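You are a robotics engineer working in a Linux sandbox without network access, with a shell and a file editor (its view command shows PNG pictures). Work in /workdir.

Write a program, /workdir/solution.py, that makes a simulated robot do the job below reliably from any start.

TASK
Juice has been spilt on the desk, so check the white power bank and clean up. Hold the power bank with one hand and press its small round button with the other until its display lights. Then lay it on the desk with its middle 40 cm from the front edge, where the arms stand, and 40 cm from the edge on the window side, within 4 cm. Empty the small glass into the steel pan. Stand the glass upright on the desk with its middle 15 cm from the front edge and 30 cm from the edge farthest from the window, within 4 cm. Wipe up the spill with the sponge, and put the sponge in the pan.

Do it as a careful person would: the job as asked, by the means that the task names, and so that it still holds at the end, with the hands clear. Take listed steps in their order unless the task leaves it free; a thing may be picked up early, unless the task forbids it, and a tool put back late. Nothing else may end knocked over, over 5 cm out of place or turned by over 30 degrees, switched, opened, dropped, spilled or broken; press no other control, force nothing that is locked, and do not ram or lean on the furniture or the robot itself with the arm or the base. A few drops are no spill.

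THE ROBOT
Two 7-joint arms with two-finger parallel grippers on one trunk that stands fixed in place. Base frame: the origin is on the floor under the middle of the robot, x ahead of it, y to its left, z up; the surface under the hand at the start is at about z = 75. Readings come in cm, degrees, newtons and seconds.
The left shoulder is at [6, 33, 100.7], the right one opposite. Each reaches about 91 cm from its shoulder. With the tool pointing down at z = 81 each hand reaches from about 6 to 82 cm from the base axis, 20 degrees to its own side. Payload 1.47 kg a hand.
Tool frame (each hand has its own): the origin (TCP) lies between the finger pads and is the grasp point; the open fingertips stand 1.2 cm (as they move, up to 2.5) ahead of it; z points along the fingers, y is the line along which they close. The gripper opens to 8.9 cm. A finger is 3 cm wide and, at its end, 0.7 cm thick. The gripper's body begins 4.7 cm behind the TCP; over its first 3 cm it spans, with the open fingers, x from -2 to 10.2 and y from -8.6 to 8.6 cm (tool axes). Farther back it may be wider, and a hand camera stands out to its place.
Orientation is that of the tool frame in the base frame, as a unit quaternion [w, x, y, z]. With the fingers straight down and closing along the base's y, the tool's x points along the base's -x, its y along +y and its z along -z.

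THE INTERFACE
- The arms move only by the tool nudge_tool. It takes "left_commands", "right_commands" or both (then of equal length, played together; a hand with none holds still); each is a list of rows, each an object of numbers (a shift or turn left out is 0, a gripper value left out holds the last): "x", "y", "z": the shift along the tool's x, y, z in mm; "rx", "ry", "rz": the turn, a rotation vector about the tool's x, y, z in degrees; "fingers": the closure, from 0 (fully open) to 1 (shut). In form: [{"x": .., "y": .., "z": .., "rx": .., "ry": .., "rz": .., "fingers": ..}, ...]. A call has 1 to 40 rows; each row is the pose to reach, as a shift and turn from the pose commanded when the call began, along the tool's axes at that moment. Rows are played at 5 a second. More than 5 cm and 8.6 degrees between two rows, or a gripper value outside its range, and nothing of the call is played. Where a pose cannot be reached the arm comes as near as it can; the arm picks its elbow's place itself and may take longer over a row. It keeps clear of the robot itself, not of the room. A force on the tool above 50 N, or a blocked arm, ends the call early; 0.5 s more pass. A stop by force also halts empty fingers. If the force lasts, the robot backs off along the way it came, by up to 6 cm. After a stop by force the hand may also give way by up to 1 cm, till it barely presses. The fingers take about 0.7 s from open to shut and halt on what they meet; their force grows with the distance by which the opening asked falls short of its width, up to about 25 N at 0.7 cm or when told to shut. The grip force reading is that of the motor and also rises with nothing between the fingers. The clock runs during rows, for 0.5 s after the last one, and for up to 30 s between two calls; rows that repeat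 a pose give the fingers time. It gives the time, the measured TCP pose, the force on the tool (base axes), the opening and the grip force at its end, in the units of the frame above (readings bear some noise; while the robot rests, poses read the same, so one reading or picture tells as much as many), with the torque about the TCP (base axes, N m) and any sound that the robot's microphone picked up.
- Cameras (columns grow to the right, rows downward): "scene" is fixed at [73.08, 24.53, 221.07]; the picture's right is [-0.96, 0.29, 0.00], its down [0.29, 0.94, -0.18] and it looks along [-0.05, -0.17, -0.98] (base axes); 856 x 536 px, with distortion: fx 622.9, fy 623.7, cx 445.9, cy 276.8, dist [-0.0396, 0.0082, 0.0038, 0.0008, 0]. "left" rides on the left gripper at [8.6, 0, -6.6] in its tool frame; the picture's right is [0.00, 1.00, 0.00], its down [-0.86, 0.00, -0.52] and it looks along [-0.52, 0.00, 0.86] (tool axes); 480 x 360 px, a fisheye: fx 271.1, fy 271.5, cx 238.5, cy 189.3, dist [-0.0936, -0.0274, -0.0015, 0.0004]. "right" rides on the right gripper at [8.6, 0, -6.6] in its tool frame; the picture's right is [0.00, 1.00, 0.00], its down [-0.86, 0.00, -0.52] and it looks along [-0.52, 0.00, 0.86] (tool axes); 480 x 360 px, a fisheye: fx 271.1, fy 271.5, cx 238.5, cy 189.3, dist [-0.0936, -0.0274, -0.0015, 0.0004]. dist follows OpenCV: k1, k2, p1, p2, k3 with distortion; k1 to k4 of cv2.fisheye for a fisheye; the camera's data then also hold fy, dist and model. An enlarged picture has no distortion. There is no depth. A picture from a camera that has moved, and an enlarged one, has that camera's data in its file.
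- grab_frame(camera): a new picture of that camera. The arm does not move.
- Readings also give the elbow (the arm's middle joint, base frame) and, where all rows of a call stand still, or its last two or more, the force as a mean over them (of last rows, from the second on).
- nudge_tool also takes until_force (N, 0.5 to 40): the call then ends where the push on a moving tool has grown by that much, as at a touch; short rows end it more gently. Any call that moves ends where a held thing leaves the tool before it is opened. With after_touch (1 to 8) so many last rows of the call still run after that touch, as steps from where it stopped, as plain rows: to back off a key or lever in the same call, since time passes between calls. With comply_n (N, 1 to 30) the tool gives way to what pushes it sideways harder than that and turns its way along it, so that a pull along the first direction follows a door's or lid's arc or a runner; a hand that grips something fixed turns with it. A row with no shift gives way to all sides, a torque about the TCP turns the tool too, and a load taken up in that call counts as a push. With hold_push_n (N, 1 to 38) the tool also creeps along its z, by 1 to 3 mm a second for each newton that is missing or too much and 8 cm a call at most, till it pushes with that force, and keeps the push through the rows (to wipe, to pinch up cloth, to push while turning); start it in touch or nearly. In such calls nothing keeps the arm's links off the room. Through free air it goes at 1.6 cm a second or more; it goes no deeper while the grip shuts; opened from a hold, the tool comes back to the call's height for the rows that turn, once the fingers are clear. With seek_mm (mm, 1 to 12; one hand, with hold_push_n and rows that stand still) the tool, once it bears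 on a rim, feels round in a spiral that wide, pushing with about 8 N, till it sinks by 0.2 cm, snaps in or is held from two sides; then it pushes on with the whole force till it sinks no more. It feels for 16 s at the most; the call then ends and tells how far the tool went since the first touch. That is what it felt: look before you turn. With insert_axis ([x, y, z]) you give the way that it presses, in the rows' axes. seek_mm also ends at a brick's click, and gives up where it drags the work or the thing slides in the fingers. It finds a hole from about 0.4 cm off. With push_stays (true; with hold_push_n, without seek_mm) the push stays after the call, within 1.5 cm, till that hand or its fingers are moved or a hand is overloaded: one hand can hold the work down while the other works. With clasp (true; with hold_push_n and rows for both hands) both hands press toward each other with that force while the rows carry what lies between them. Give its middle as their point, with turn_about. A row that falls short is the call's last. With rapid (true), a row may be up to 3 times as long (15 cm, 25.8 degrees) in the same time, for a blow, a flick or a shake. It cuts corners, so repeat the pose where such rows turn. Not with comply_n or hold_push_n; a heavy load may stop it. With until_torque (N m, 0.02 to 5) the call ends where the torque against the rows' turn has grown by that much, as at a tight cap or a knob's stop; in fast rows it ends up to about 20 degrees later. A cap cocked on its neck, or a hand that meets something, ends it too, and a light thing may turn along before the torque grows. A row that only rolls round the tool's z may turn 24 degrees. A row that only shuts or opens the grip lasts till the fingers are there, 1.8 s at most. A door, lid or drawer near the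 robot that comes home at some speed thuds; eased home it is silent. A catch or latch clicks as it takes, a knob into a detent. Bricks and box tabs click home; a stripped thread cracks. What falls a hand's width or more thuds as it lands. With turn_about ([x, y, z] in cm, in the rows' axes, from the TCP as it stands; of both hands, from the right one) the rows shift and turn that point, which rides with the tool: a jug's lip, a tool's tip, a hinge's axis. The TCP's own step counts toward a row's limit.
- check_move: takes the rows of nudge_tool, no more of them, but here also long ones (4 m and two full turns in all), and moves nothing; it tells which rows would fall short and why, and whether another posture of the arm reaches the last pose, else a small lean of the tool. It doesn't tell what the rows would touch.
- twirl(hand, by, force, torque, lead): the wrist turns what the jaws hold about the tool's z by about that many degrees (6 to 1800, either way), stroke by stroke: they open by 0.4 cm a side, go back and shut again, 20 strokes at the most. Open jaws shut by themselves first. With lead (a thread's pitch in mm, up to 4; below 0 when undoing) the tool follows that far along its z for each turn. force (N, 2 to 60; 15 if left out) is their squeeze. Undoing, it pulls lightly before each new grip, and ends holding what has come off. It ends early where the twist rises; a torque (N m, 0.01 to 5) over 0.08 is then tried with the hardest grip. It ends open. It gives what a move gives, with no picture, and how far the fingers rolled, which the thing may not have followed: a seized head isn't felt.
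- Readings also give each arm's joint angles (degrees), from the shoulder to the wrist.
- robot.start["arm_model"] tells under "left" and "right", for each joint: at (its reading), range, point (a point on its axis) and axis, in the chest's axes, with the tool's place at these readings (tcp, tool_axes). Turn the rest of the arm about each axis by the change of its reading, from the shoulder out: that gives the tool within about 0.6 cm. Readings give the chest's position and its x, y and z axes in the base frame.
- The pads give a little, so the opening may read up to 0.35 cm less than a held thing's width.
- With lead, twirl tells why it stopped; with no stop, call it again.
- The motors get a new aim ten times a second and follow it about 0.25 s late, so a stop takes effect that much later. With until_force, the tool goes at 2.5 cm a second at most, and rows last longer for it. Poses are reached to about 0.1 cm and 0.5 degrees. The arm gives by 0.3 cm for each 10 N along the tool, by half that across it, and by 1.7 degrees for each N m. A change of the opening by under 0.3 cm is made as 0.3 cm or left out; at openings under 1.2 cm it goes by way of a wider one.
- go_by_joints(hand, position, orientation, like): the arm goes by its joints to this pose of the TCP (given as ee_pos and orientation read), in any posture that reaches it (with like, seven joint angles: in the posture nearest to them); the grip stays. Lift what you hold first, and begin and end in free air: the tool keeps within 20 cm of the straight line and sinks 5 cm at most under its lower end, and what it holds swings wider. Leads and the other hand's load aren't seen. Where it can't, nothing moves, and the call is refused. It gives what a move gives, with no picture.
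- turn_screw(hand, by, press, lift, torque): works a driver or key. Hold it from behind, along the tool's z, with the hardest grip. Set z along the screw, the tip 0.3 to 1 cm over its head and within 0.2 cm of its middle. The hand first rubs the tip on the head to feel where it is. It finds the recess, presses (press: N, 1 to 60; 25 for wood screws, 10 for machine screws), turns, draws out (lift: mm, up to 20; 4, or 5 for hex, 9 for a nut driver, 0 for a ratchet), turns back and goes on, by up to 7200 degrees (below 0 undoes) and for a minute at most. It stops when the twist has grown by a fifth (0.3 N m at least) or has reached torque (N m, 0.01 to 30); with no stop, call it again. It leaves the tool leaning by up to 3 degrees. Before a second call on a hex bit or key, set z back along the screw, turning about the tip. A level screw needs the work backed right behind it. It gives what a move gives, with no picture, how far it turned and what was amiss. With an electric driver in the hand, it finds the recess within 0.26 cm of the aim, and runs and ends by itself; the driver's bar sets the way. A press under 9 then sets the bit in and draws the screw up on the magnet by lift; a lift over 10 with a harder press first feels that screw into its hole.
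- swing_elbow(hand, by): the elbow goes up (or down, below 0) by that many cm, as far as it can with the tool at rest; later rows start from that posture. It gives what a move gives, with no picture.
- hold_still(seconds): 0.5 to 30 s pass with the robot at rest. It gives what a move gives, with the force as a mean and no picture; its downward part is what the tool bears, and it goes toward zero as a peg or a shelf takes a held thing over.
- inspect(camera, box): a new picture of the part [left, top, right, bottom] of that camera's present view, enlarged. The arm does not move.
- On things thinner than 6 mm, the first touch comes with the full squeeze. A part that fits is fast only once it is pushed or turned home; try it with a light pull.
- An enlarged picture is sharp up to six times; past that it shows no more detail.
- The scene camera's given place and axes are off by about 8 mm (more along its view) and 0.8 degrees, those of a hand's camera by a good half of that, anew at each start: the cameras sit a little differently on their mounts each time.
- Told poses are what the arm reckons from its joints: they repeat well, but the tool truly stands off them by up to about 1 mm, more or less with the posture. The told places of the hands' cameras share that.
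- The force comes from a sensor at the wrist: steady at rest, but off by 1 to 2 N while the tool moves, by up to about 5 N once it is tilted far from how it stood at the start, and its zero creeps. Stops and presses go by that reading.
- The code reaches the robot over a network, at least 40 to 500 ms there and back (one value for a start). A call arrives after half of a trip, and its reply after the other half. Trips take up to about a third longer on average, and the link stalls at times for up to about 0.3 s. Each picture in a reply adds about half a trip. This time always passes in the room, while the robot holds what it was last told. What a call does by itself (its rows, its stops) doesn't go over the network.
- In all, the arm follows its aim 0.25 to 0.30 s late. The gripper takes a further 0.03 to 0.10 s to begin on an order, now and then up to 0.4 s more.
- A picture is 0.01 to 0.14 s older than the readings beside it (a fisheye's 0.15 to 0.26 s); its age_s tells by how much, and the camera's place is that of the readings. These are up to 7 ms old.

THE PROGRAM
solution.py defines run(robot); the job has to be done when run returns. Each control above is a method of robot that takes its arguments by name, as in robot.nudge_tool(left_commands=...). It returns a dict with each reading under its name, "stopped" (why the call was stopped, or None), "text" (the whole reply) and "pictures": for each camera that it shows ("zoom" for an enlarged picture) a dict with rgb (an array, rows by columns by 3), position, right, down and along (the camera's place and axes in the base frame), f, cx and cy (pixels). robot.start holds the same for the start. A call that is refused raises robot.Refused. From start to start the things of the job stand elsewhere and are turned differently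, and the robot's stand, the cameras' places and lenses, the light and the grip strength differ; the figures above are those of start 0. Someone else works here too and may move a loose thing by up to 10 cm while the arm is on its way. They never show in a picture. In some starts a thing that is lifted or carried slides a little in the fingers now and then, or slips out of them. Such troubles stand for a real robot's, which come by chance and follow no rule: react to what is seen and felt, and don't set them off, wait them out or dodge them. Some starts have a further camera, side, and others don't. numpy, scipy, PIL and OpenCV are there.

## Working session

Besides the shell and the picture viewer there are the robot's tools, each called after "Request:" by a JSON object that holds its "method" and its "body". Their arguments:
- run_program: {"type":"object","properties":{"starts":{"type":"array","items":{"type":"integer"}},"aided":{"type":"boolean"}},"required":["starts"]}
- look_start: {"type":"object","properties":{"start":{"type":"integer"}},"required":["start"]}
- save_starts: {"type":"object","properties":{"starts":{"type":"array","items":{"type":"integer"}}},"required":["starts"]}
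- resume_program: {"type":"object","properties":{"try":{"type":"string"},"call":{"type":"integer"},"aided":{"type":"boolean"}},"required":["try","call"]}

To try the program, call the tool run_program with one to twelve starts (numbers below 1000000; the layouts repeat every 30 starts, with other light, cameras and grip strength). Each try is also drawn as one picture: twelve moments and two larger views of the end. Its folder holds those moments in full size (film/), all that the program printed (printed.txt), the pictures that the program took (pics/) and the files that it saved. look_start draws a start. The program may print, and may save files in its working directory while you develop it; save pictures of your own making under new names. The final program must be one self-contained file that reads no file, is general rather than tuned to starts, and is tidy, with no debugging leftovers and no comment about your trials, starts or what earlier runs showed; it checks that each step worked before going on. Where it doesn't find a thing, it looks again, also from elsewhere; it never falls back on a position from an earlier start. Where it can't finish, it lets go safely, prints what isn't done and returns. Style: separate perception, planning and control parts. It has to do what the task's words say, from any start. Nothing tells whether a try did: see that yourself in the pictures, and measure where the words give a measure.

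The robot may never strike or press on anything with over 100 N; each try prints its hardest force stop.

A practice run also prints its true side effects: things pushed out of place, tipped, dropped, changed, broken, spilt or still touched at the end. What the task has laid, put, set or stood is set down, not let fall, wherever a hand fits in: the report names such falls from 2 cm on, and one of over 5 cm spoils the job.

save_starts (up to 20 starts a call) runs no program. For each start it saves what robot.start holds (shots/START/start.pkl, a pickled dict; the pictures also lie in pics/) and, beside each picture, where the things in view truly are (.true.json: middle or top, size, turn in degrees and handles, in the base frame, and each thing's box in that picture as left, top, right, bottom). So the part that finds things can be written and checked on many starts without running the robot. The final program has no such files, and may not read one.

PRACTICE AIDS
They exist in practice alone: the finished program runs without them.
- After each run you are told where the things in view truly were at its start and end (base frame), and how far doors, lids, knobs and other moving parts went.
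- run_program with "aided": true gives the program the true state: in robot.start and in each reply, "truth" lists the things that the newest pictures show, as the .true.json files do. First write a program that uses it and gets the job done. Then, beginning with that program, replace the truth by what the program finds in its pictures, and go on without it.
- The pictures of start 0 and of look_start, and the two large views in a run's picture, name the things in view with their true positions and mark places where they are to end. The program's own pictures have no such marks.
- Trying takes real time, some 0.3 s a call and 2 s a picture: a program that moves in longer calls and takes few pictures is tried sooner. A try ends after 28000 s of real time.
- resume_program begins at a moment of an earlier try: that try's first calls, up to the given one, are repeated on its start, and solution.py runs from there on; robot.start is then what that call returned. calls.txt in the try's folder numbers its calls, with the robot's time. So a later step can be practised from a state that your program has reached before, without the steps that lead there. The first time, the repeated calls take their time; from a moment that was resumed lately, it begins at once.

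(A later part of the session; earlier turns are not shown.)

View /tmp/a.png

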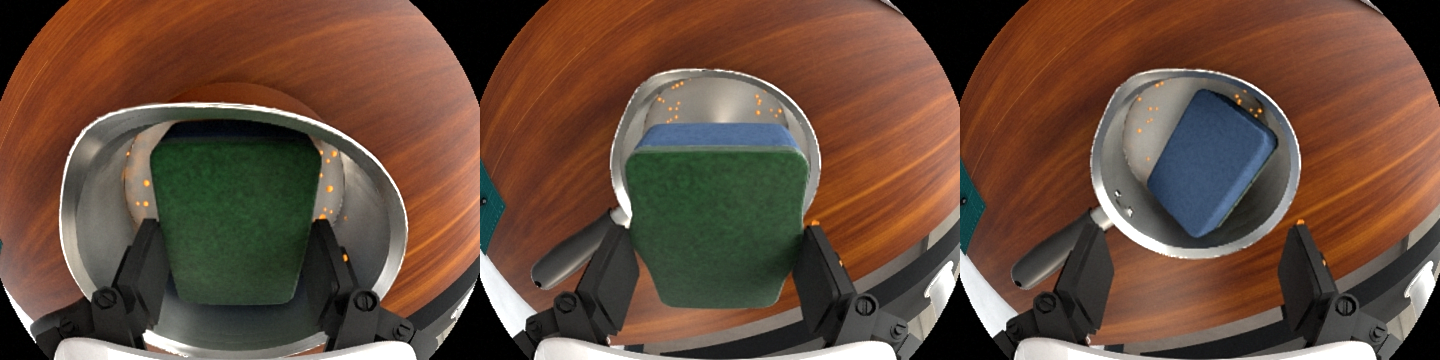

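```bash
cd /workdir/dev; ls; wc -l src/*.py; md5sum ../solution.py; cat src/e_job.py
```

```text
aided_eyes.py
build.sh
devlog.py
dry.py
e1.py
e2.py
e3.py
e4.py
e5.py
e6.py
e7.py
kin0.py
lib0.py
mk.sh
mont.py
mountT.npy
pans.py
plantest.py
proof.py
ptest.py
replay.py
sheet.py
solution_final_candidate.py
solution_run015.py
src
sub.py
t1.py
t2.py
t3.py
t4.py
tilepics.py
util.py
  328 src/a_base.py
  457 src/b_eyes.py
  433 src/c_plan.py
  110 src/d_ctrl.py
  417 src/e_job.py
 1745 total
46357e34b4df844e1e8af800acc59f9f  ../solution.py
# ======================================================================================
# The job
# ======================================================================================

class Job:
    """The steps of the task, each with its checks, and the skills that they share."""

    TRIES = 8

    def __init__(self, robot):
        self.body, self.scene = Body(robot), Scene()
        self.planner, self.eyes = Planner(self.body, self.scene), Eyes(self.body, self.scene)
        self.lit = self.poured = self.spill_seen = self.wiped = False

    # ---- getting about --------------------------------------------------------------

    def travel(self, hand, route):
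        """Takes the empty hand to the start of a route."""
        *vias, goal = self.planner.way(hand, route.start)
        for posture in vias:
            self.go(hand, posture)
        self.go(hand, goal, route.keys[0])

    def go(self, hand, posture, target=None):
        """A long joint move is made in parts, which keeps it to the rehearsed line."""
        start = self.body.posture(hand)
        parts = int(np.ceil(np.abs(posture - start).max() / np.radians(100)))
        for between in np.linspace(start, posture, parts + 1)[1:-1]:
            self.body.go(hand, between)
        self.body.go(hand, posture, target)

    def park(self, hand):
        route = first(self.planner.routes(hand, self.planner.rest(hand)), f"rest the {hand} arm")
        if np.abs(route.start - self.body.posture(hand)).max() > 0.1:
            self.travel(hand, route)

    def carry(self, hand, manoeuvre, what, suits=bool):
        """Takes the load to the start of a manoeuvre, and gives the route for the rest."""
        def agreed(route):
            return route.swing or self.body.can_follow(hand, route.lead[1:] + route.keys[1:])

        may_swing = True
        for _ in range(self.TRIES):
            routes = filter(suits, self.planner.carries(hand, manoeuvre, may_swing=may_swing))
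            route = first(filter(agreed, islice(routes, 8)), what)
            if route.swing:
                self.body.raise_elbow(hand)
            elif self.lead_in(hand, manoeuvre, route):
                return route
            may_swing = not route.swing
        raise Setback(f"kept losing the way to {what}")

    def lead_in(self, hand, manoeuvre, route):
        """Follows a route's lead in stages. False once the arm has strayed from the plan."""
        poses = densify(route.lead, 2.45, 5.9)[1:]
        while poses:
            stage, poses = poses[:10], poses[10:]
            self.body.follow(hand, stage)
            self.check_hold(hand)
            if not self.planner.is_feasible(hand, manoeuvre, poses + route.keys[1:]):
                return False
        return True

    def hands_for(self, *places):
        """Both hands, first the one that has these places in easier reach."""
        return sorted(HANDS, key=lambda hand: max(
            np.linalg.norm(place - self.body.models[hand].shoulder[:2]) for place in places))

    # ---- looking --------------------------------------------------------------------

    def view(self, hand):
        return self.eyes.view(hand, self.body.picture(hand))

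    def look_at(self, hand, xy, distance):
        routes = self.planner.routes(hand, self.planner.view(hand, xy, distance))
        self.travel(hand, first(routes, "look at the desk"))
        return self.view(hand)

    def survey(self):
        """Looks over the desk with both hands, and from more places if something is missed."""
        views = [self.view(hand) for hand in HANDS]
        for ahead, aside in ((53.0, 0.8), (68.0, 0.5), (48.0, 0.2), (60.0, 1.0)):
            for hand in HANDS:
                place = np.array([ahead, aside * self.body.models[hand].shoulder[1]])
                views.append(self.look_at(hand, place, 46.0))
                self.park(hand)
            if self.eyes.survey(views):
                return
        if not self.scene.desk:
            raise Setback("the desk's edges were not found")

    def locate(self, hand, name):
        """Finds a thing with this empty hand's camera, where it was or else anywhere, and
        gives the close view of it."""
        self.park(other(hand))
        for distance in (30.0, 44.0) * (name in self.scene.things):
            view = self.look_at(hand, self.scene.things[name].xy, distance)
            if self.eyes.sees(view, name):
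                return view
        for x, y in product((52.0, 72.0), (0.2, 0.9, -0.5)):
            place = np.array([x, y * self.body.models[hand].shoulder[1]])
            if self.eyes.search(self.look_at(hand, place, 44.0), name):
                view = self.look_at(hand, self.scene.things[name].xy, 30.0)
                if self.eyes.sees(view, name):
                    return view
        raise Setback(f"the {name} was not found")

    def inspect(self, name):
        """A close view of a thing, by the nearer hand or else by the other."""
        thing = self.scene.things.get(name)
        hand = self.hands_for(thing.xy)[0] if thing else HANDS[0]
        try:
            return self.locate(hand, name)
        except Setback as setback:
            print(f"Looking with the other hand: {setback}.")
            return self.locate(other(hand), name)

    # ---- picking up and putting down ------------------------------------------------

    def is_holding(self, hand):
        name, gap = self.scene.held[hand].name, self.body.gap(hand)
        width = {"bank": BANK_SIZE[1], "glass": 2 * GLASS_RADIUS - 0.3, "sponge": SPONGE_GAP}[name]
        return self.body.grip_force(hand) > 2.5 and abs(gap - width) < 1.0

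    def check_hold(self, hand):
        if not self.is_holding(hand):
            raise Setback(f"the {self.scene.held[hand].name} is not in the {hand} hand")

    def take(self, hand, route):
        """Goes down round a thing, looking on the way, and lifts it. False if it has moved."""
        hold, turn = route.note
        planned = self.scene.things[hold.name]
        if self.body.gap(hand) < FULL_GAP - 0.3:
            self.body.set_gap(hand, FULL_GAP)
        self.travel(hand, route)
        for height, lower in ((HOVER, 5.0), (5.0, 0.0)):
            seen = self.eyes.sees(self.view(hand), hold.name)
            thing = self.scene.things[hold.name]
            grasp = level_frame(thing.xy, thing.yaw + turn) @ hold.grip
            moved = thing.distance(planned.xy) > 1.5 or abs(wrap(thing.yaw - planned.yaw)) > 12
            if seen and not moved:
                self.body.follow(hand, [shifted(grasp, height * UP)])
                if not self.body.feel(hand, shifted(grasp, lower * UP), 6.0, 0.5):
                    continue
            self.body.follow(hand, route.keys[:1])
            return False
        self.body.set_gap(hand, SPONGE_GAP if hold.name == "sponge" else 0.0, rows=6)
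        self.scene.held[hand] = hold
        self.check_hold(hand)
        self.body.rise(hand, LIFT, step=0.8)
        self.check_hold(hand)
        return True

    def fetch(self, name, hands, grips, onward):
        """One of the hands picks a thing up by one of the grips(hand), for the manoeuvre
        onward(hand, grip). If it lies too awkwardly, it is first laid within easy reach."""
        def aside(hand, grip):
            return self.planner.lay_aside(hand, grip, self.scene.things[name].xy)

        for hand in hands:
            may_shift = True
            for _ in range(self.TRIES):
                self.locate(hand, name)
                wanted = grips(hand)
                direct = self.planner.pick(hand, name, wanted, onward)
                route = direct or (wanted and may_shift
                                   and self.planner.pick(hand, name, plain_grips(name), aside))
                if not route:
                    break
                if self.take(hand, route):
                    if direct:
                        return hand
                    self.lay_ready(hand, wanted)
                    may_shift = False
        raise Setback(f"the {name} could not be picked up")

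    def lay_ready(self, hand, grips):
        """Lays the load down where it is easily taken by one of these grips."""
        name, grip = self.scene.held[hand]
        least = min(cost for cost, _ in grips)

        def handy(route):
            grasps = self.planner.routes(hand, self.planner.grasp(name, route.note, grips))
            return any(grasp.cost < least + 2.0 for grasp in islice(grasps, 1))

        self.lay(hand, self.planner.lay_aside(hand, grip, self.body.pose(hand)[:2, 3]), handy)

    def lay(self, hand, manoeuvre, suits=bool):
        """Sets the load down by touch, lets go and rises."""
        name = self.scene.held[hand].name
        down = self.carry(hand, manoeuvre, f"put the {name} down", suits).keys[-1]
        self.body.feel(hand, shifted(down, -0.8 * UP), 3.0, 0.15)
        if self.body.pose(hand)[2, 3] > down[2, 3] + 2.2:
            raise Setback(f"something is in the way under the {name}")
        self.let_go(hand)

    def let_go(self, hand, gap=FULL_GAP):
        name, left = self.scene.held[hand].name, self.eyes.load_pose(hand)
        self.body.set_gap(hand, gap, rows=8)
        self.scene.held[hand] = None
        self.scene.things[name] = Thing(left[:2, 3], azimuth(left[:3, 0]))
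        self.body.rise(hand, HOVER, step=1.0)

    def lay_at_goal(self, hand):
        self.lay(hand, self.planner.lay_at_goal(*self.scene.held[hand]))

    def settle(self, name):
        """Sees that a thing is at its goal, or else brings it there; gives the view of it."""
        goal = self.scene.desk.goal(name)
        for _ in range(3):
            view = self.inspect(name)
            if self.scene.things[name].distance(goal) < 2.7:
                return view
            self.lay_at_goal(self.fetch(
                name, self.hands_for(goal, self.scene.things[name].xy), lambda _: plain_grips(name),
                lambda _, grip: self.planner.lay_at_goal(name, grip)))
        raise Setback(f"the {name} is not where it should be")

    # ---- the power bank -------------------------------------------------------------

    def check_bank(self):
        if not self.lit:
            hand = self.fetch("bank", self.hands_for(self.scene.desk.goal("bank")),
                              lambda _: pressing_grips(), self.planner.present)
            self.light_display(hand)
            self.lay_at_goal(hand)
        self.settle("bank")

    def light_display(self, holder):
        presser, grip = other(holder), self.scene.held[holder].grip

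        def pressable(route):
            press = self.planner.press(route.keys[-1] @ np.linalg.inv(grip))
            return any(self.planner.routes(presser, press, beside=route.end))

        self.carry(holder, self.planner.present(holder, grip), "hold the bank up", pressable)
        self.body.set_gap(presser, 0.0)
        press = self.planner.press(self.eyes.load_pose(holder))
        route = first(self.planner.routes(presser, press), "reach the button")
        self.travel(presser, route)
        asides = ((0.0, 0.0), (-0.5, 0.0), (0.5, 0.0), (0.0, 0.6), (0.0, -0.6))
        for aside, force in [(asides[0], 2.5), *product(asides, [4.0])]:
            self.check_hold(holder)
            self.press_button(holder, route.note, aside, force)
            if self.lit:
                break
        self.park(presser)
        self.body.set_gap(presser, FULL_GAP)
        if not self.lit:
            raise Setback("the display did not light")

    def press_button(self, holder, manner, aside, force):
        """One gentle press, that far aside of where the button is seen."""
        presser = other(holder)
        if not self.eyes.refine_hold(self.view(presser), holder):
            raise Setback("the bank was not seen in the hand")
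        bank = self.eyes.load_pose(holder)
        pose = self.planner.press_pose(shifted(bank, bank[:3, :2] @ aside), *manner)
        self.body.follow(presser, [shifted(pose, PRESS_HOVER * UP), shifted(pose, 1.5 * UP)], 1.0)
        self.body.feel(presser, shifted(pose, -1.2 * UP), force, 0.08)
        self.body.wait(1.5)
        self.body.follow(presser, [shifted(pose, 1.5 * UP)], 0.5)
        self.lit = self.eyes.display_is_lit(self.view(presser), holder)
        self.body.follow(presser, [shifted(pose, PRESS_HOVER * UP)])

    # ---- the glass ------------------------------------------------------------------

    def empty_glass(self):
        if not self.poured:
            self.inspect("pan")
            hand = self.fetch("glass", self.hands_for(self.scene.desk.goal("glass")),
                              lambda _: pouring_grips(), self.planner.pour)
            self.pour(hand)
            self.lay_at_goal(hand)
        self.poured = self.eyes.glass_is_empty(self.settle("glass"))
        if not self.poured:
            raise Setback("there is still juice in the glass")

    def bring_to_pan(self, hand, manoeuvre, tolerance):
        """Carries the load to the start of manoeuvre(hand, grip), till the pan is seen there."""
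        for _ in range(self.TRIES):
            pan = self.scene.things["pan"]
            route = self.carry(hand, manoeuvre(hand, self.scene.held[hand].grip), "reach the pan")
            if not self.eyes.sees(self.view(hand), "pan"):
                raise Setback("the pan was not seen beyond the hand")
            if self.scene.things["pan"].distance(pan.xy) < tolerance:
                return route
        raise Setback("the pan did not stay in its place")

    def pour(self, hand):
        _, upright, *tipping = self.bring_to_pan(hand, self.planner.pour, 1.0).keys
        self.body.follow(hand, [upright], step=1.6)
        self.check_hold(hand)
        self.body.follow(hand, tipping, step=1.0, turn=3.3)
        self.body.wait(2.0)
        self.poured = True
        self.body.follow(hand, tipping[-2::-1] + [upright], step=1.5, turn=5.5)
        self.check_hold(hand)

    # ---- the spill ------------------------------------------------------------------

    def clean_up(self):
        if self.eyes.sponge_is_in_pan(self.inspect("pan")) and self.wiped:
            return
        if not self.spill_seen:
            self.inspect("spill")
            self.spill_seen = True
        hand = self.fetch("sponge", self.hands_for(self.scene.things["pan"].xy),
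                          self.planner.stowing_grips,
                          self.planner.stow if self.wiped else self.planner.wipe)
        if not self.wiped:
            self.wipe(hand)
        self.stow_sponge(hand)
        if not self.eyes.sponge_is_in_pan(self.inspect("pan")):
            raise Setback("the sponge is not in the pan")

    def wipe(self, hand):
        for _ in range(3):
            manoeuvre = self.planner.wipe(hand, self.scene.held[hand].grip)
            _, begin, *strokes = self.carry(hand, manoeuvre, "wipe the spill").keys
            depth = self.bear_down(hand, begin)
            self.body.follow(hand, [shifted(key, -depth * UP) for key in strokes], step=1.2)
            self.body.rise(hand, LIFT + depth)
            self.check_hold(hand)
            view = self.planner.view(hand, self.scene.things["spill"].xy, 30.0, above_middle=23.0)
            self.carry(hand, view, "look at the wiped place")
            self.wiped = self.eyes.is_clean(self.view(hand))
            if self.wiped:
                del self.scene.things["spill"]
                return
        raise Setback("the spill is still there")

    def bear_down(self, hand, pose):
        """Presses the sponge on the desk; gives how far below that pose the hand then is."""
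        free = self.body.upward_force(hand)
        self.body.feel(hand, shifted(pose, -0.3 * UP), 2.5, 0.2)
        for _ in range(3):
            missing = 6.5 - (self.body.upward_force(hand) - free)
            height = max(self.body.pose(hand)[2, 3] - missing / 9, pose[2, 3] - 0.35)
            if missing > 1.0:
                self.body.follow(hand, [shifted(pose, (height - pose[2, 3]) * UP)], step=0.2)
        if self.body.upward_force(hand) - free < 2.0:
            raise Setback("the sponge does not bear on the desk")
        return pose[2, 3] - self.body.pose(hand)[2, 3]

    def stow_sponge(self, hand):
        """Dips the sponge to soak up the juice, which would else splash, and lets it go."""
        route = self.bring_to_pan(hand, self.planner.stow, 0.2)
        _, above, inside = route.keys
        self.body.follow(hand, [above])
        self.body.feel(hand, shifted(inside, -route.note * UP), 2.5, 0.25)
        depth = inside[2, 3] - self.body.pose(hand)[2, 3]
        if depth < -1.0:
            raise Setback("the sponge did not go into the pan")
        self.body.wait(4.0)
        self.body.rise(hand, max(0.0, depth), step=0.3)
        self.body.set_gap(hand, STOW_GAP, rows=10)
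        self.body.rise(hand, 1.6, step=0.3)
        self.let_go(hand, STOW_GAP + 1.2)

    # ---- all of it ------------------------------------------------------------------

    def recover(self):
        """Puts down what is still held and brings the hands to rest."""
        for hand in sorted(HANDS, key=lambda hand: bool(self.scene.held[hand])):
            try:
                hold = self.scene.held[hand]
                if hold and self.is_holding(hand):
                    self.body.rise(hand, max(1.0, DESK_Z + LIFT - self.eyes.load_pose(hand)[2, 3]))
                    here = self.body.pose(hand)[:2, 3]
                    self.lay(hand, self.planner.lay_aside(hand, hold.grip, here))
                elif hold:
                    self.let_go(hand)
                elif self.body.pose(hand)[2, 3] < DESK_Z + 12:
                    self.body.rise(hand, 6.0)
                self.park(hand)
            except Setback as setback:
                print(f"While clearing up: {setback}.")
                if self.scene.held[hand]:
                    self.set_down_here(hand)

    def set_down_here(self, hand):
        """The last resort: lowers the load straight down till it bears, and lets go."""
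        try:
            height = self.eyes.load_pose(hand)[2, 3] - DESK_Z
            self.body.feel(hand, shifted(self.body.pose(hand), -(height + 0.8) * UP), 3.0, 0.25)
            self.let_go(hand)
        except Setback as setback:
            print(f"While setting down: {setback}.")

    def attempt(self, step, tries):
        """Does a step, anew after each setback; True once it has worked."""
        for _ in range(tries):
            try:
                step()
                return True
            except Setback as setback:
                print(f"Setback: {setback}.")
                self.recover()
        return False

    def do(self):
        """Does the steps in their order, then checks that each of them still holds."""
        steps = {"checking the power bank and laying it down": self.check_bank,
                 "emptying the glass and standing it": self.empty_glass,
                 "wiping up and putting the sponge in the pan": self.clean_up}
        undone = list(steps)
        if self.attempt(self.survey, 3):
            for step in steps.values():
                self.attempt(step, 12)
            undone = [what for what, step in steps.items() if not self.attempt(step, 2)]
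        self.recover()
        print(f"Not done: {'; '.join(undone)}." if undone else "The job is done.")


def run(robot):
    Job(robot).do()
```

```bash
cd /workdir/dev; cat src/d_ctrl.py; cat src/a_base.py
```

```text
# ======================================================================================
# Control: the robot's calls
# ======================================================================================

class Body:
    """The robot with its latest readings. A move that goes wrong raises a Setback."""

    def __init__(self, robot):
        self.robot, self.reading = robot, robot.start
        self.models = {hand: ArmModel(robot.start, hand) for hand in HANDS}

    def pose(self, hand):
        w, x, y, z = self.reading[f"{hand}_orientation"]
        return frame(self.reading[f"{hand}_ee_pos"], Rotation.from_quat([x, y, z, w]).as_matrix())

    def posture(self, hand):
        return np.radians(self.reading[f"{hand}_joint angles"])

    def gap(self, hand):
        return max(0.0, self.reading[f"{hand}_finger_gap"])

    def grip_force(self, hand):
        return self.reading[f"{hand}_grasp_force"]

    def upward_force(self, hand):
        return self.reading[f"{hand}_ft_force"][2]

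    def _call(self, control, **arguments):
        try:
            reply = getattr(self.robot, control)(**arguments)
        except self.robot.Refused as refusal:
            raise Setback(f"{control} was refused: {refusal}") from refusal
        if "left_ee_pos" in reply:
            self.reading = reply
        return reply

    def _rows(self, hand, poses):
        """The rows for these poses; their turn runs on unbroken past a half turn."""
        here, rows, turn = self.pose(hand), [], np.zeros(3)
        for pose in poses:
            shift = 10 * here[:3, :3].T @ (pose[:3, 3] - here[:3, 3])
            short = turn_between(here, pose)
            turns = np.outer([1.0, 1.0 - 360 / max(np.linalg.norm(short), 1.0)], short)
            turn = turns[np.linalg.norm(turns - turn, axis=1).argmin()]
            rows.append(dict(zip(("x", "y", "z", "rx", "ry", "rz"), map(float, (*shift, *turn)))))
        return {f"{hand}_commands": rows}

    def _check_arrival(self, hand, target):
        here = self.pose(hand)
        if (np.linalg.norm(here[:3, 3] - target[:3, 3]) > 1.2
                or np.linalg.norm(turn_between(here, target)) > 5):
            raise Setback(f"the {hand} hand fell short of its aim")

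    def can_follow(self, hand, keys):
        poses = densify([self.pose(hand)] + keys, 30.0, 25.0)[1:41]
        return "fall short" not in self._call("check_move", **self._rows(hand, poses))["text"]

    def follow(self, hand, keys, step=2.5, turn=6.0):
        """Moves through the key poses, by at most that step and turn in each row."""
        poses = densify([self.pose(hand)] + list(keys), step, turn)[1:]
        size = min(40, int(165 / turn))
        for index in range(0, len(poses), size):
            reply = self._call("nudge_tool", **self._rows(hand, poses[index:index + size]))
            if reply["stopped"]:
                raise Setback(f"the {hand} hand was stopped: {reply['stopped']}")
        self._check_arrival(hand, keys[-1])

    def feel(self, hand, target, force, step):
        """Moves toward the target till the push has grown by that force; tells if it has."""
        poses = densify([self.pose(hand), target], step, 3.0)[1:]
        for index in range(0, len(poses), 40):
            reply = self._call("nudge_tool", until_force=force,
                               **self._rows(hand, poses[index:index + 40]))
            if reply["stopped"] and "as much as was asked" not in reply["stopped"]:
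                raise Setback(f"the {hand} hand was stopped: {reply['stopped']}")
            if reply["stopped"]:
                return True
        return False

    def rise(self, hand, height, step=1.5):
        self.follow(hand, [shifted(self.pose(hand), height * UP)], step)

    def set_gap(self, hand, gap, rows=1):
        """Opens or shuts the fingers, in even steps if there are several rows."""
        gaps = np.linspace(self.gap(hand), gap, rows + 1)[1:]
        closures = np.clip(1 - np.append(gaps, gap) / FULL_GAP, 0.0, 1.0)
        self._call("nudge_tool", **{f"{hand}_commands": [{"fingers": float(closure)}
                                                         for closure in closures]})

    def go(self, hand, posture, target=None):
        """Goes by the joints to a posture, or with it to the exact pose of the tool."""
        model = self.models[hand]
        target = model.forward(posture)[0][0] if target is None else target
        x, y, z, w = map(float, Rotation.from_matrix(target[:3, :3]).as_quat())
        reply = self._call("go_by_joints", hand=hand, position=target[:3, 3].tolist(),
                           orientation=[w, x, y, z], like=np.degrees(posture).tolist())
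        if reply["stopped"]:
            raise Setback(f"the {hand} arm was stopped: {reply['stopped']}")
        self._check_arrival(hand, target)

    def raise_elbow(self, hand):
        self._call("swing_elbow", hand=hand, by=30.0)

    def wait(self, seconds):
        self._call("hold_still", seconds=seconds)

    def picture(self, camera):
        return self._call("grab_frame", camera=camera)["pictures"][camera]


"""Checks the power bank, empties the glass into the pan and wipes up the spill.

The parts: what is known of the things and the robot, perception (pictures to places),
planning (places to rehearsed routes), control (routes to robot calls) and the job.
Lengths are in cm, angles in degrees and forces in N; only postures are in radians.
"""
from collections import namedtuple
from copy import copy
from itertools import islice, product

import cv2
import numpy as np
from scipy.ndimage import distance_transform_edt
from scipy.sparse.csgraph import dijkstra
from scipy.spatial.transform import Rotation

# ======================================================================================
# The task, the things and the robot
# ======================================================================================

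HANDS = ("left", "right")
DESK_Z = 75.0
BANK_GOAL = (40.0, 40.0)        # from the front edge, from the edge on the window side
GLASS_GOAL = (15.0, 30.0)       # from the front edge, from the edge far from the window

# A thing's frame lies in the middle of its foot. Its x points to the bank's button end,
# along the sponge's long side or along the pan's handle.
BANK_SIZE = (15.3, 6.6, 2.4)
BUTTON = np.array([5.65, -1.35, BANK_SIZE[2]])
DISPLAY = np.array([5.77, 1.7, BANK_SIZE[2]])
SPONGE_SIZE = (9.0, 6.2, 3.2)
GLASS_RADIUS, GLASS_HEIGHT = 2.9, 7.2
PAN_RADIUS, PAN_HEIGHT, PAN_FLOOR = 6.6, 7.1, 0.5

# Things as obstacles: rounded upright prisms (x, half length, half width, radius, height).
PRISMS = {
    "bank": [(0.0, 7.0, 2.7, 0.6, BANK_SIZE[2])],
    "sponge": [(0.0, 4.1, 2.7, 0.4, SPONGE_SIZE[2])],
    "glass": [(0.0, 0.0, 0.0, GLASS_RADIUS, GLASS_HEIGHT)],
    "pan": [(0.0, 0.0, 0.0, PAN_RADIUS + 0.3, PAN_HEIGHT), (8.5, 0.5, 0.0, 1.1, 7.4),
            (12.0, 1.5, 0.0, 1.3, 8.4), (18.0, 3.0, 0.0, 1.4, 9.8)],
    "spill": [(0.0, 0.0, 0.0, 4.0, 0.3)],
}
# Things as loads, and as what hides the desk: spheres (x, y, z, radius).
SPHERES = {
    "bank": [(x, y, 1.2, 1.4) for x in (-6.4, -3.2, 0.0, 3.2, 6.4) for y in (-2.0, 2.0)],
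    "sponge": [(x, y, 1.6, 1.7) for x in (-3.0, 0.0, 3.0) for y in (-1.6, 1.6)],
    "glass": [(0.0, 0.0, 2.0, 2.6), (0.0, 0.0, 5.2, 3.1)],
    "pan": [(0.0, 0.0, 4.0, 7.6)] + [(x, 0.0, 4.4 + 0.2 * x, 1.8) for x in range(8, 23, 2)],
}

FULL_GAP = 8.89
CAMERA_AT = np.array([8.65, 0.0, -6.61])        # a hand's camera, in the tool frame
CAMERA_SLANT = 31.0                             # between its view and the fingers
HAND_SPHERES = [
    (0.0, -2.8, -7.2, 2.5), (0.0, 0.0, -7.2, 2.5), (0.0, 2.8, -7.2, 2.5),
    (0.0, -2.0, -11.5, 3.6), (0.0, 2.0, -11.5, 3.6), (-3.8, 0.0, -10.2, 2.2),
    (9.2, 0.0, -8.4, 2.2), (6.0, 0.0, -11.0, 1.6),
    (0.0, 0.0, -16.5, 4.2), (0.0, -4.3, -16.5, 1.5), (0.0, 0.0, -21.0, 4.0),
]

Hold = namedtuple("Hold", "name grip")          # grip: the tool's pose in the thing's frame


class Setback(Exception):
    """A step did not work out and has to be begun anew."""


# ======================================================================================
# Geometry and the model of the scene
# ======================================================================================

UP = np.array([0.0, 0.0, 1.0])


def heading(angle):
    """The level unit vector of that azimuth."""
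    return np.array([np.cos(np.radians(angle)), np.sin(np.radians(angle)), 0.0])


def azimuth(vector):
    return float(np.degrees(np.arctan2(vector[1], vector[0])))


def wrap(angle, period=360.0):
    return (angle + period / 2) % period - period / 2


def frame(position, axes):
    pose = np.eye(4)
    pose[:3, :3], pose[:3, 3] = axes, position
    return pose


def level_frame(xy, yaw, height=0.0):
    """The frame of a level thing that high above the desk."""
    return frame([xy[0], xy[1], DESK_Z + height],
                 np.column_stack([heading(yaw), heading(yaw + 90), UP]))


def hand_axes(camera_side, tilt=0.0, roll=0.0):
    """Tool axes, from fingers down: tilt swings them toward the camera's side."""
    down = np.column_stack([heading(camera_side), heading(camera_side - 90), -UP])
    return down @ Rotation.from_euler("YZ", [tilt, roll], degrees=True).as_matrix()


def shifted(pose, shift):
    return frame(pose[:3, 3] + shift, pose[:3, :3])


def transform(pose, points):
    return np.asarray(points, float) @ pose[:3, :3].T + pose[:3, 3]


def turn_between(first, second):
    """The rotation vector from one pose to another, in the first one's axes."""
    return Rotation.from_matrix(first[:3, :3].T @ second[:3, :3]).as_rotvec(degrees=True)


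def blend(first, second, shares):
    shares = np.asarray(shares, float)[:, None]
    turns = Rotation.from_rotvec(shares * turn_between(first, second), degrees=True)
    poses = np.tile(np.eye(4), (len(shares), 1, 1))
    poses[:, :3, :3] = first[:3, :3] @ turns.as_matrix()
    poses[:, :3, 3] = first[:3, 3] + shares * (second[:3, 3] - first[:3, 3])
    return poses


def densify(keys, step, turn):
    """Poses along the key poses, from the first to the last, at most that far apart."""
    poses = [keys[0]]
    for first, second in zip(keys, keys[1:]):
        size = max(np.linalg.norm(second[:3, 3] - first[:3, 3]) / step,
                   np.linalg.norm(turn_between(first, second)) / turn)
        count = int(np.ceil(size - 1e-6))
        if count:
            poses.extend(blend(first, second, np.arange(1, count + 1) / count))
    return poses


def lattice(middle, half_sizes, step):
    """Points on the desk round that middle, as an array by x and y."""
    xs, ys = (np.arange(-half, half + step / 2, step) for half in np.broadcast_to(half_sizes, 2))
    return np.stack(np.broadcast_arrays(middle[0] + xs[:, None], middle[1] + ys, DESK_Z), -1)


def prism_distance(flat, above):
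    """The distance to an upright prism, from those to its outline and its top."""
    return np.where((flat > 0) & (above > 0), np.hypot(flat, above), np.maximum(flat, above))


def fingertip(gap):
    """How far the fingertips stand ahead of the TCP."""
    return float(np.interp(gap, [0.0, 4.5, 6.6, FULL_GAP], [2.45, 2.2, 1.85, 1.25]))


def finger_spheres(gap):
    tip, pad = fingertip(gap), gap / 2
    knuckle = np.interp(gap, [0.0, 5.7, FULL_GAP], [3.6, 6.2, 7.1])
    one = [(-1.0, pad + 0.35, tip - 0.5, 0.5), (1.0, pad + 0.35, tip - 0.5, 0.5),
           (-0.7, pad + 0.7, tip - 2.4, 0.85), (0.7, pad + 0.7, tip - 2.4, 0.85),
           (0.0, pad + 1.0, tip - 4.4, 1.2), (0.0, pad + 2.5, tip - 6.1, 1.0),
           (0.0, knuckle, -6.4, 1.5)]
    return one + [(x, -y, z, radius) for x, y, z, radius in one]


class Thing:
    """Where something lies on the desk, and by about how much that may be wrong."""

    def __init__(self, xy, yaw=0.0, doubt=2.0):
        self.xy, self.yaw, self.doubt = np.array(xy[:2], float), float(yaw), doubt

    @property
    def frame(self):
        return level_frame(self.xy, self.yaw)

    def distance(self, xy):
        return float(np.linalg.norm(self.xy - xy[:2]))


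class Desk:
    """The edges of the desk top, along the desk's own axes, which are turned by yaw."""

    def __init__(self, front, window, far, yaw=0.0):
        self.front, self.window, self.far, self.yaw = front, window, far, yaw
        self.axes = np.array([heading(yaw)[:2], heading(yaw + 90)[:2]])

    def inset(self, points):
        """How far points lie inside the front edge and inside the nearer side edge."""
        own = points[..., :2] @ self.axes.T
        return own[..., 0] - self.front, np.minimum(own[..., 1] - self.window,
                                                    self.far - own[..., 1])

    def goal(self, name):
        if name == "bank":
            return np.array([self.front + BANK_GOAL[0], self.window + BANK_GOAL[1]]) @ self.axes
        return np.array([self.front + GLASS_GOAL[0], self.far - GLASS_GOAL[1]]) @ self.axes


class Scene:
    """All that has been found out about the desk and what is on it."""

    def __init__(self):
        self.desk = None
        self.things = {}
        self.clutter = None
        self.held = dict.fromkeys(HANDS)

    def lying(self):
        in_hand = [hold.name for hold in self.held.values() if hold]
        return {name: thing for name, thing in self.things.items() if name not in in_hand}


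class ArmModel:
    """Kinematics and rough shape of one arm; it works on many postures at once."""

    FOREARM = 34.25

    def __init__(self, start, hand):
        model = start["arm_model"][hand]
        chest, origin = np.array(start["chest axes"]), np.array(start["chest position"])
        self.at, self.limits = np.radians(model["at"]), np.radians(model["range"])
        self.points = np.array(model["point"]) @ chest + origin
        self.axes = np.array(model["axis"]) @ chest
        self.axes /= np.linalg.norm(self.axes, axis=1, keepdims=True)
        self.tcp = np.array(model["tcp"]) @ chest + origin
        self.tool_axes = Rotation.from_matrix((np.array(model["tool_axes"]) @ chest).T).as_matrix()
        self.skew = np.array([np.cross(np.eye(3), axis) for axis in self.axes])
        self.shoulder = self.points[0]
        bent = np.zeros((60, 7))
        bent[:, 3] = np.linspace(*self.limits[3], len(bent))
        spans = np.linalg.norm(self.forward(bent)[1][:, 5] - self.shoulder, axis=1)
        self.limits[3, 0] = bent[spans.argmax(), 3]     # the elbow is not to be overstretched

    def forward(self, postures):
        """Tool poses, and a point on each joint's axis with its direction."""
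        angles = (np.atleast_2d(postures) - self.at)[..., None, None]
        count = len(angles)
        turn, shift = np.tile(np.eye(3), (count, 1, 1)), np.zeros((count, 3))
        points, axes = np.zeros((2, count, 7, 3))
        for joint, skew in enumerate(self.skew):
            points[:, joint] = turn @ self.points[joint] + shift
            axes[:, joint] = turn @ self.axes[joint]
            turn = turn @ (np.eye(3) + np.sin(angles[:, joint]) * skew
                           + (1 - np.cos(angles[:, joint])) * (skew @ skew))
            shift = points[:, joint] - turn @ self.points[joint]
        tools = np.tile(np.eye(4), (count, 1, 1))
        tools[:, :3, :3], tools[:, :3, 3] = turn @ self.tool_axes, turn @ self.tcp + shift
        return tools, points, axes

    def elbow_out(self, points):
        """How far the elbow stands aside of the upright plane through shoulder and wrist."""
        aside = np.cross(UP, points[:, 5] - self.shoulder)
        aside /= np.linalg.norm(aside, axis=1, keepdims=True) + 1e-9
        return ((points[:, 3] - self.shoulder) * aside).sum(1), aside

    def solve(self, targets, postures, steps, elbow=None):
        """Moves toward the targets by least joint motion, as the robot does, or else with
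        the elbow that far out. Gives the postures and their miss before the last step."""
        for _ in range(steps):
            tools, points, axes = self.forward(postures)
            turns = Rotation.from_matrix(targets[:, :3, :3] @ tools[:, :3, :3].transpose(0, 2, 1))
            error = np.hstack([(targets[:, :3, 3] - tools[:, :3, 3]) / 20, turns.as_rotvec()])
            miss = 20 * np.linalg.norm(error, axis=1)
            effects = np.concatenate([np.cross(axes, tools[:, None, :3, 3] - points) / 20, axes], 2)
            if elbow is not None:
                out, aside = self.elbow_out(points)
                swing = np.cross(axes, points[:, 3:4] - points) @ aside[..., None]
                swing[:, 3:] = 0
                effects = np.concatenate([effects, swing / 60], 2)
                error = np.column_stack([error, np.clip(elbow - out, -5, 5) / 60])
            square = effects.transpose(0, 2, 1) @ effects + 2e-3 * np.eye(error.shape[1])
            step = (effects @ np.linalg.solve(square, error[..., None]))[..., 0]
            step /= np.maximum(1.0, np.abs(step).max(1, keepdims=True) / 0.35)
            postures = np.clip(postures + step, self.limits[:, 0], self.limits[:, 1])
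        return postures, miss

    def postures_for(self, targets):
        """Postures by target, bend of the wrist (either way) and side of the elbow."""
        bends, elbows = np.radians([70.0, -45.0]), np.array([0.0, -9.0, 9.0, -17.0, 17.0])
        targets = targets.repeat(len(bends), axis=0)
        wrists = targets[:, :3, 3] - 25 * targets[:, :3, 2] - self.shoulder
        seeds = np.zeros((len(targets), 7))
        seeds[:, 0] = np.arctan2(wrists[:, 1], wrists[:, 0]) * self.axes[0, 2]
        seeds[:, 3], seeds[:, 5] = np.radians(110.0), np.resize(bends, len(seeds))
        tools, _, axes = self.forward(seeds)
        have, want = tools[:, :3, 1], targets[:, :3, 1]
        seeds[:, 6] = np.arctan2((np.cross(have, want) * axes[:, 6]).sum(1), (have * want).sum(1))
        seeds = self.solve(targets, seeds, 14, elbow=0.0)[0].repeat(len(elbows), axis=0)
        targets = targets.repeat(len(elbows), axis=0)
        seeds = self.solve(targets, seeds, 9, elbow=np.resize(elbows, len(seeds)))[0]
        return self.solve(targets, seeds, 4)[0].reshape(-1, len(bends), len(elbows), 7)

    def elbow_raised(self, posture):
        target = self.forward(posture)[0]
        return self.solve(target, self.solve(target, posture[None], 16, elbow=0.0)[0], 3)[0][0]

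    def spheres(self, postures, gap, hold=None):
        """Centres and radii of spheres that cover each part, for each posture."""
        tools, points, axes = self.forward(postures)
        shoulder, upper, elbow, wrist = (points[:, joint] for joint in (0, 2, 3, 5))
        along = axes[:, 4] * np.sign((axes[:, 4] * (wrist - elbow)).sum(1, keepdims=True))
        root, hinge, side = wrist - self.FOREARM * along, axes[:, 3], axes[:, 5]
        links = {
            "upper arm": [(shoulder, 7.0), (0.67 * shoulder + 0.33 * upper, 6.5),
                          (0.33 * shoulder + 0.67 * upper, 6.0), (elbow + 5 * hinge, 5.5),
                          (elbow - 5 * hinge, 5.5), (root, 5.0), (root + 8 * along, 5.0)],
            "forearm": [(root + 15 * along, 4.8), (root + 24 * along + 2.5 * side, 4.5),
                        (root + 24 * along - 2.5 * side, 4.5)],
            "wrist": [(wrist, 4.5), (wrist + 5 * side, 4.2), (wrist - 5 * side, 4.2),
                      (tools[:, :3, 3] - 26 * tools[:, :3, 2], 4.2)],
        }
        parts = {name: (np.stack([centre for centre, _ in link], 1),
                        np.array([radius for _, radius in link])) for name, link in links.items()}
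        riding = {"hand": np.array(HAND_SPHERES), "fingers": np.array(finger_spheres(gap))}
        if hold:
            riding["load"] = np.array(SPHERES[hold.name])
            riding["load"][:, :3] = transform(np.linalg.inv(hold.grip), riding["load"][:, :3])
        for name, own in riding.items():
            centres = own[:, :3] @ tools[:, :3, :3].transpose(0, 2, 1) + tools[:, None, :3, 3]
            parts[name] = (centres, own[:, 3])
        return parts


def other(hand):
    return HANDS[1 - HANDS.index(hand)]
```

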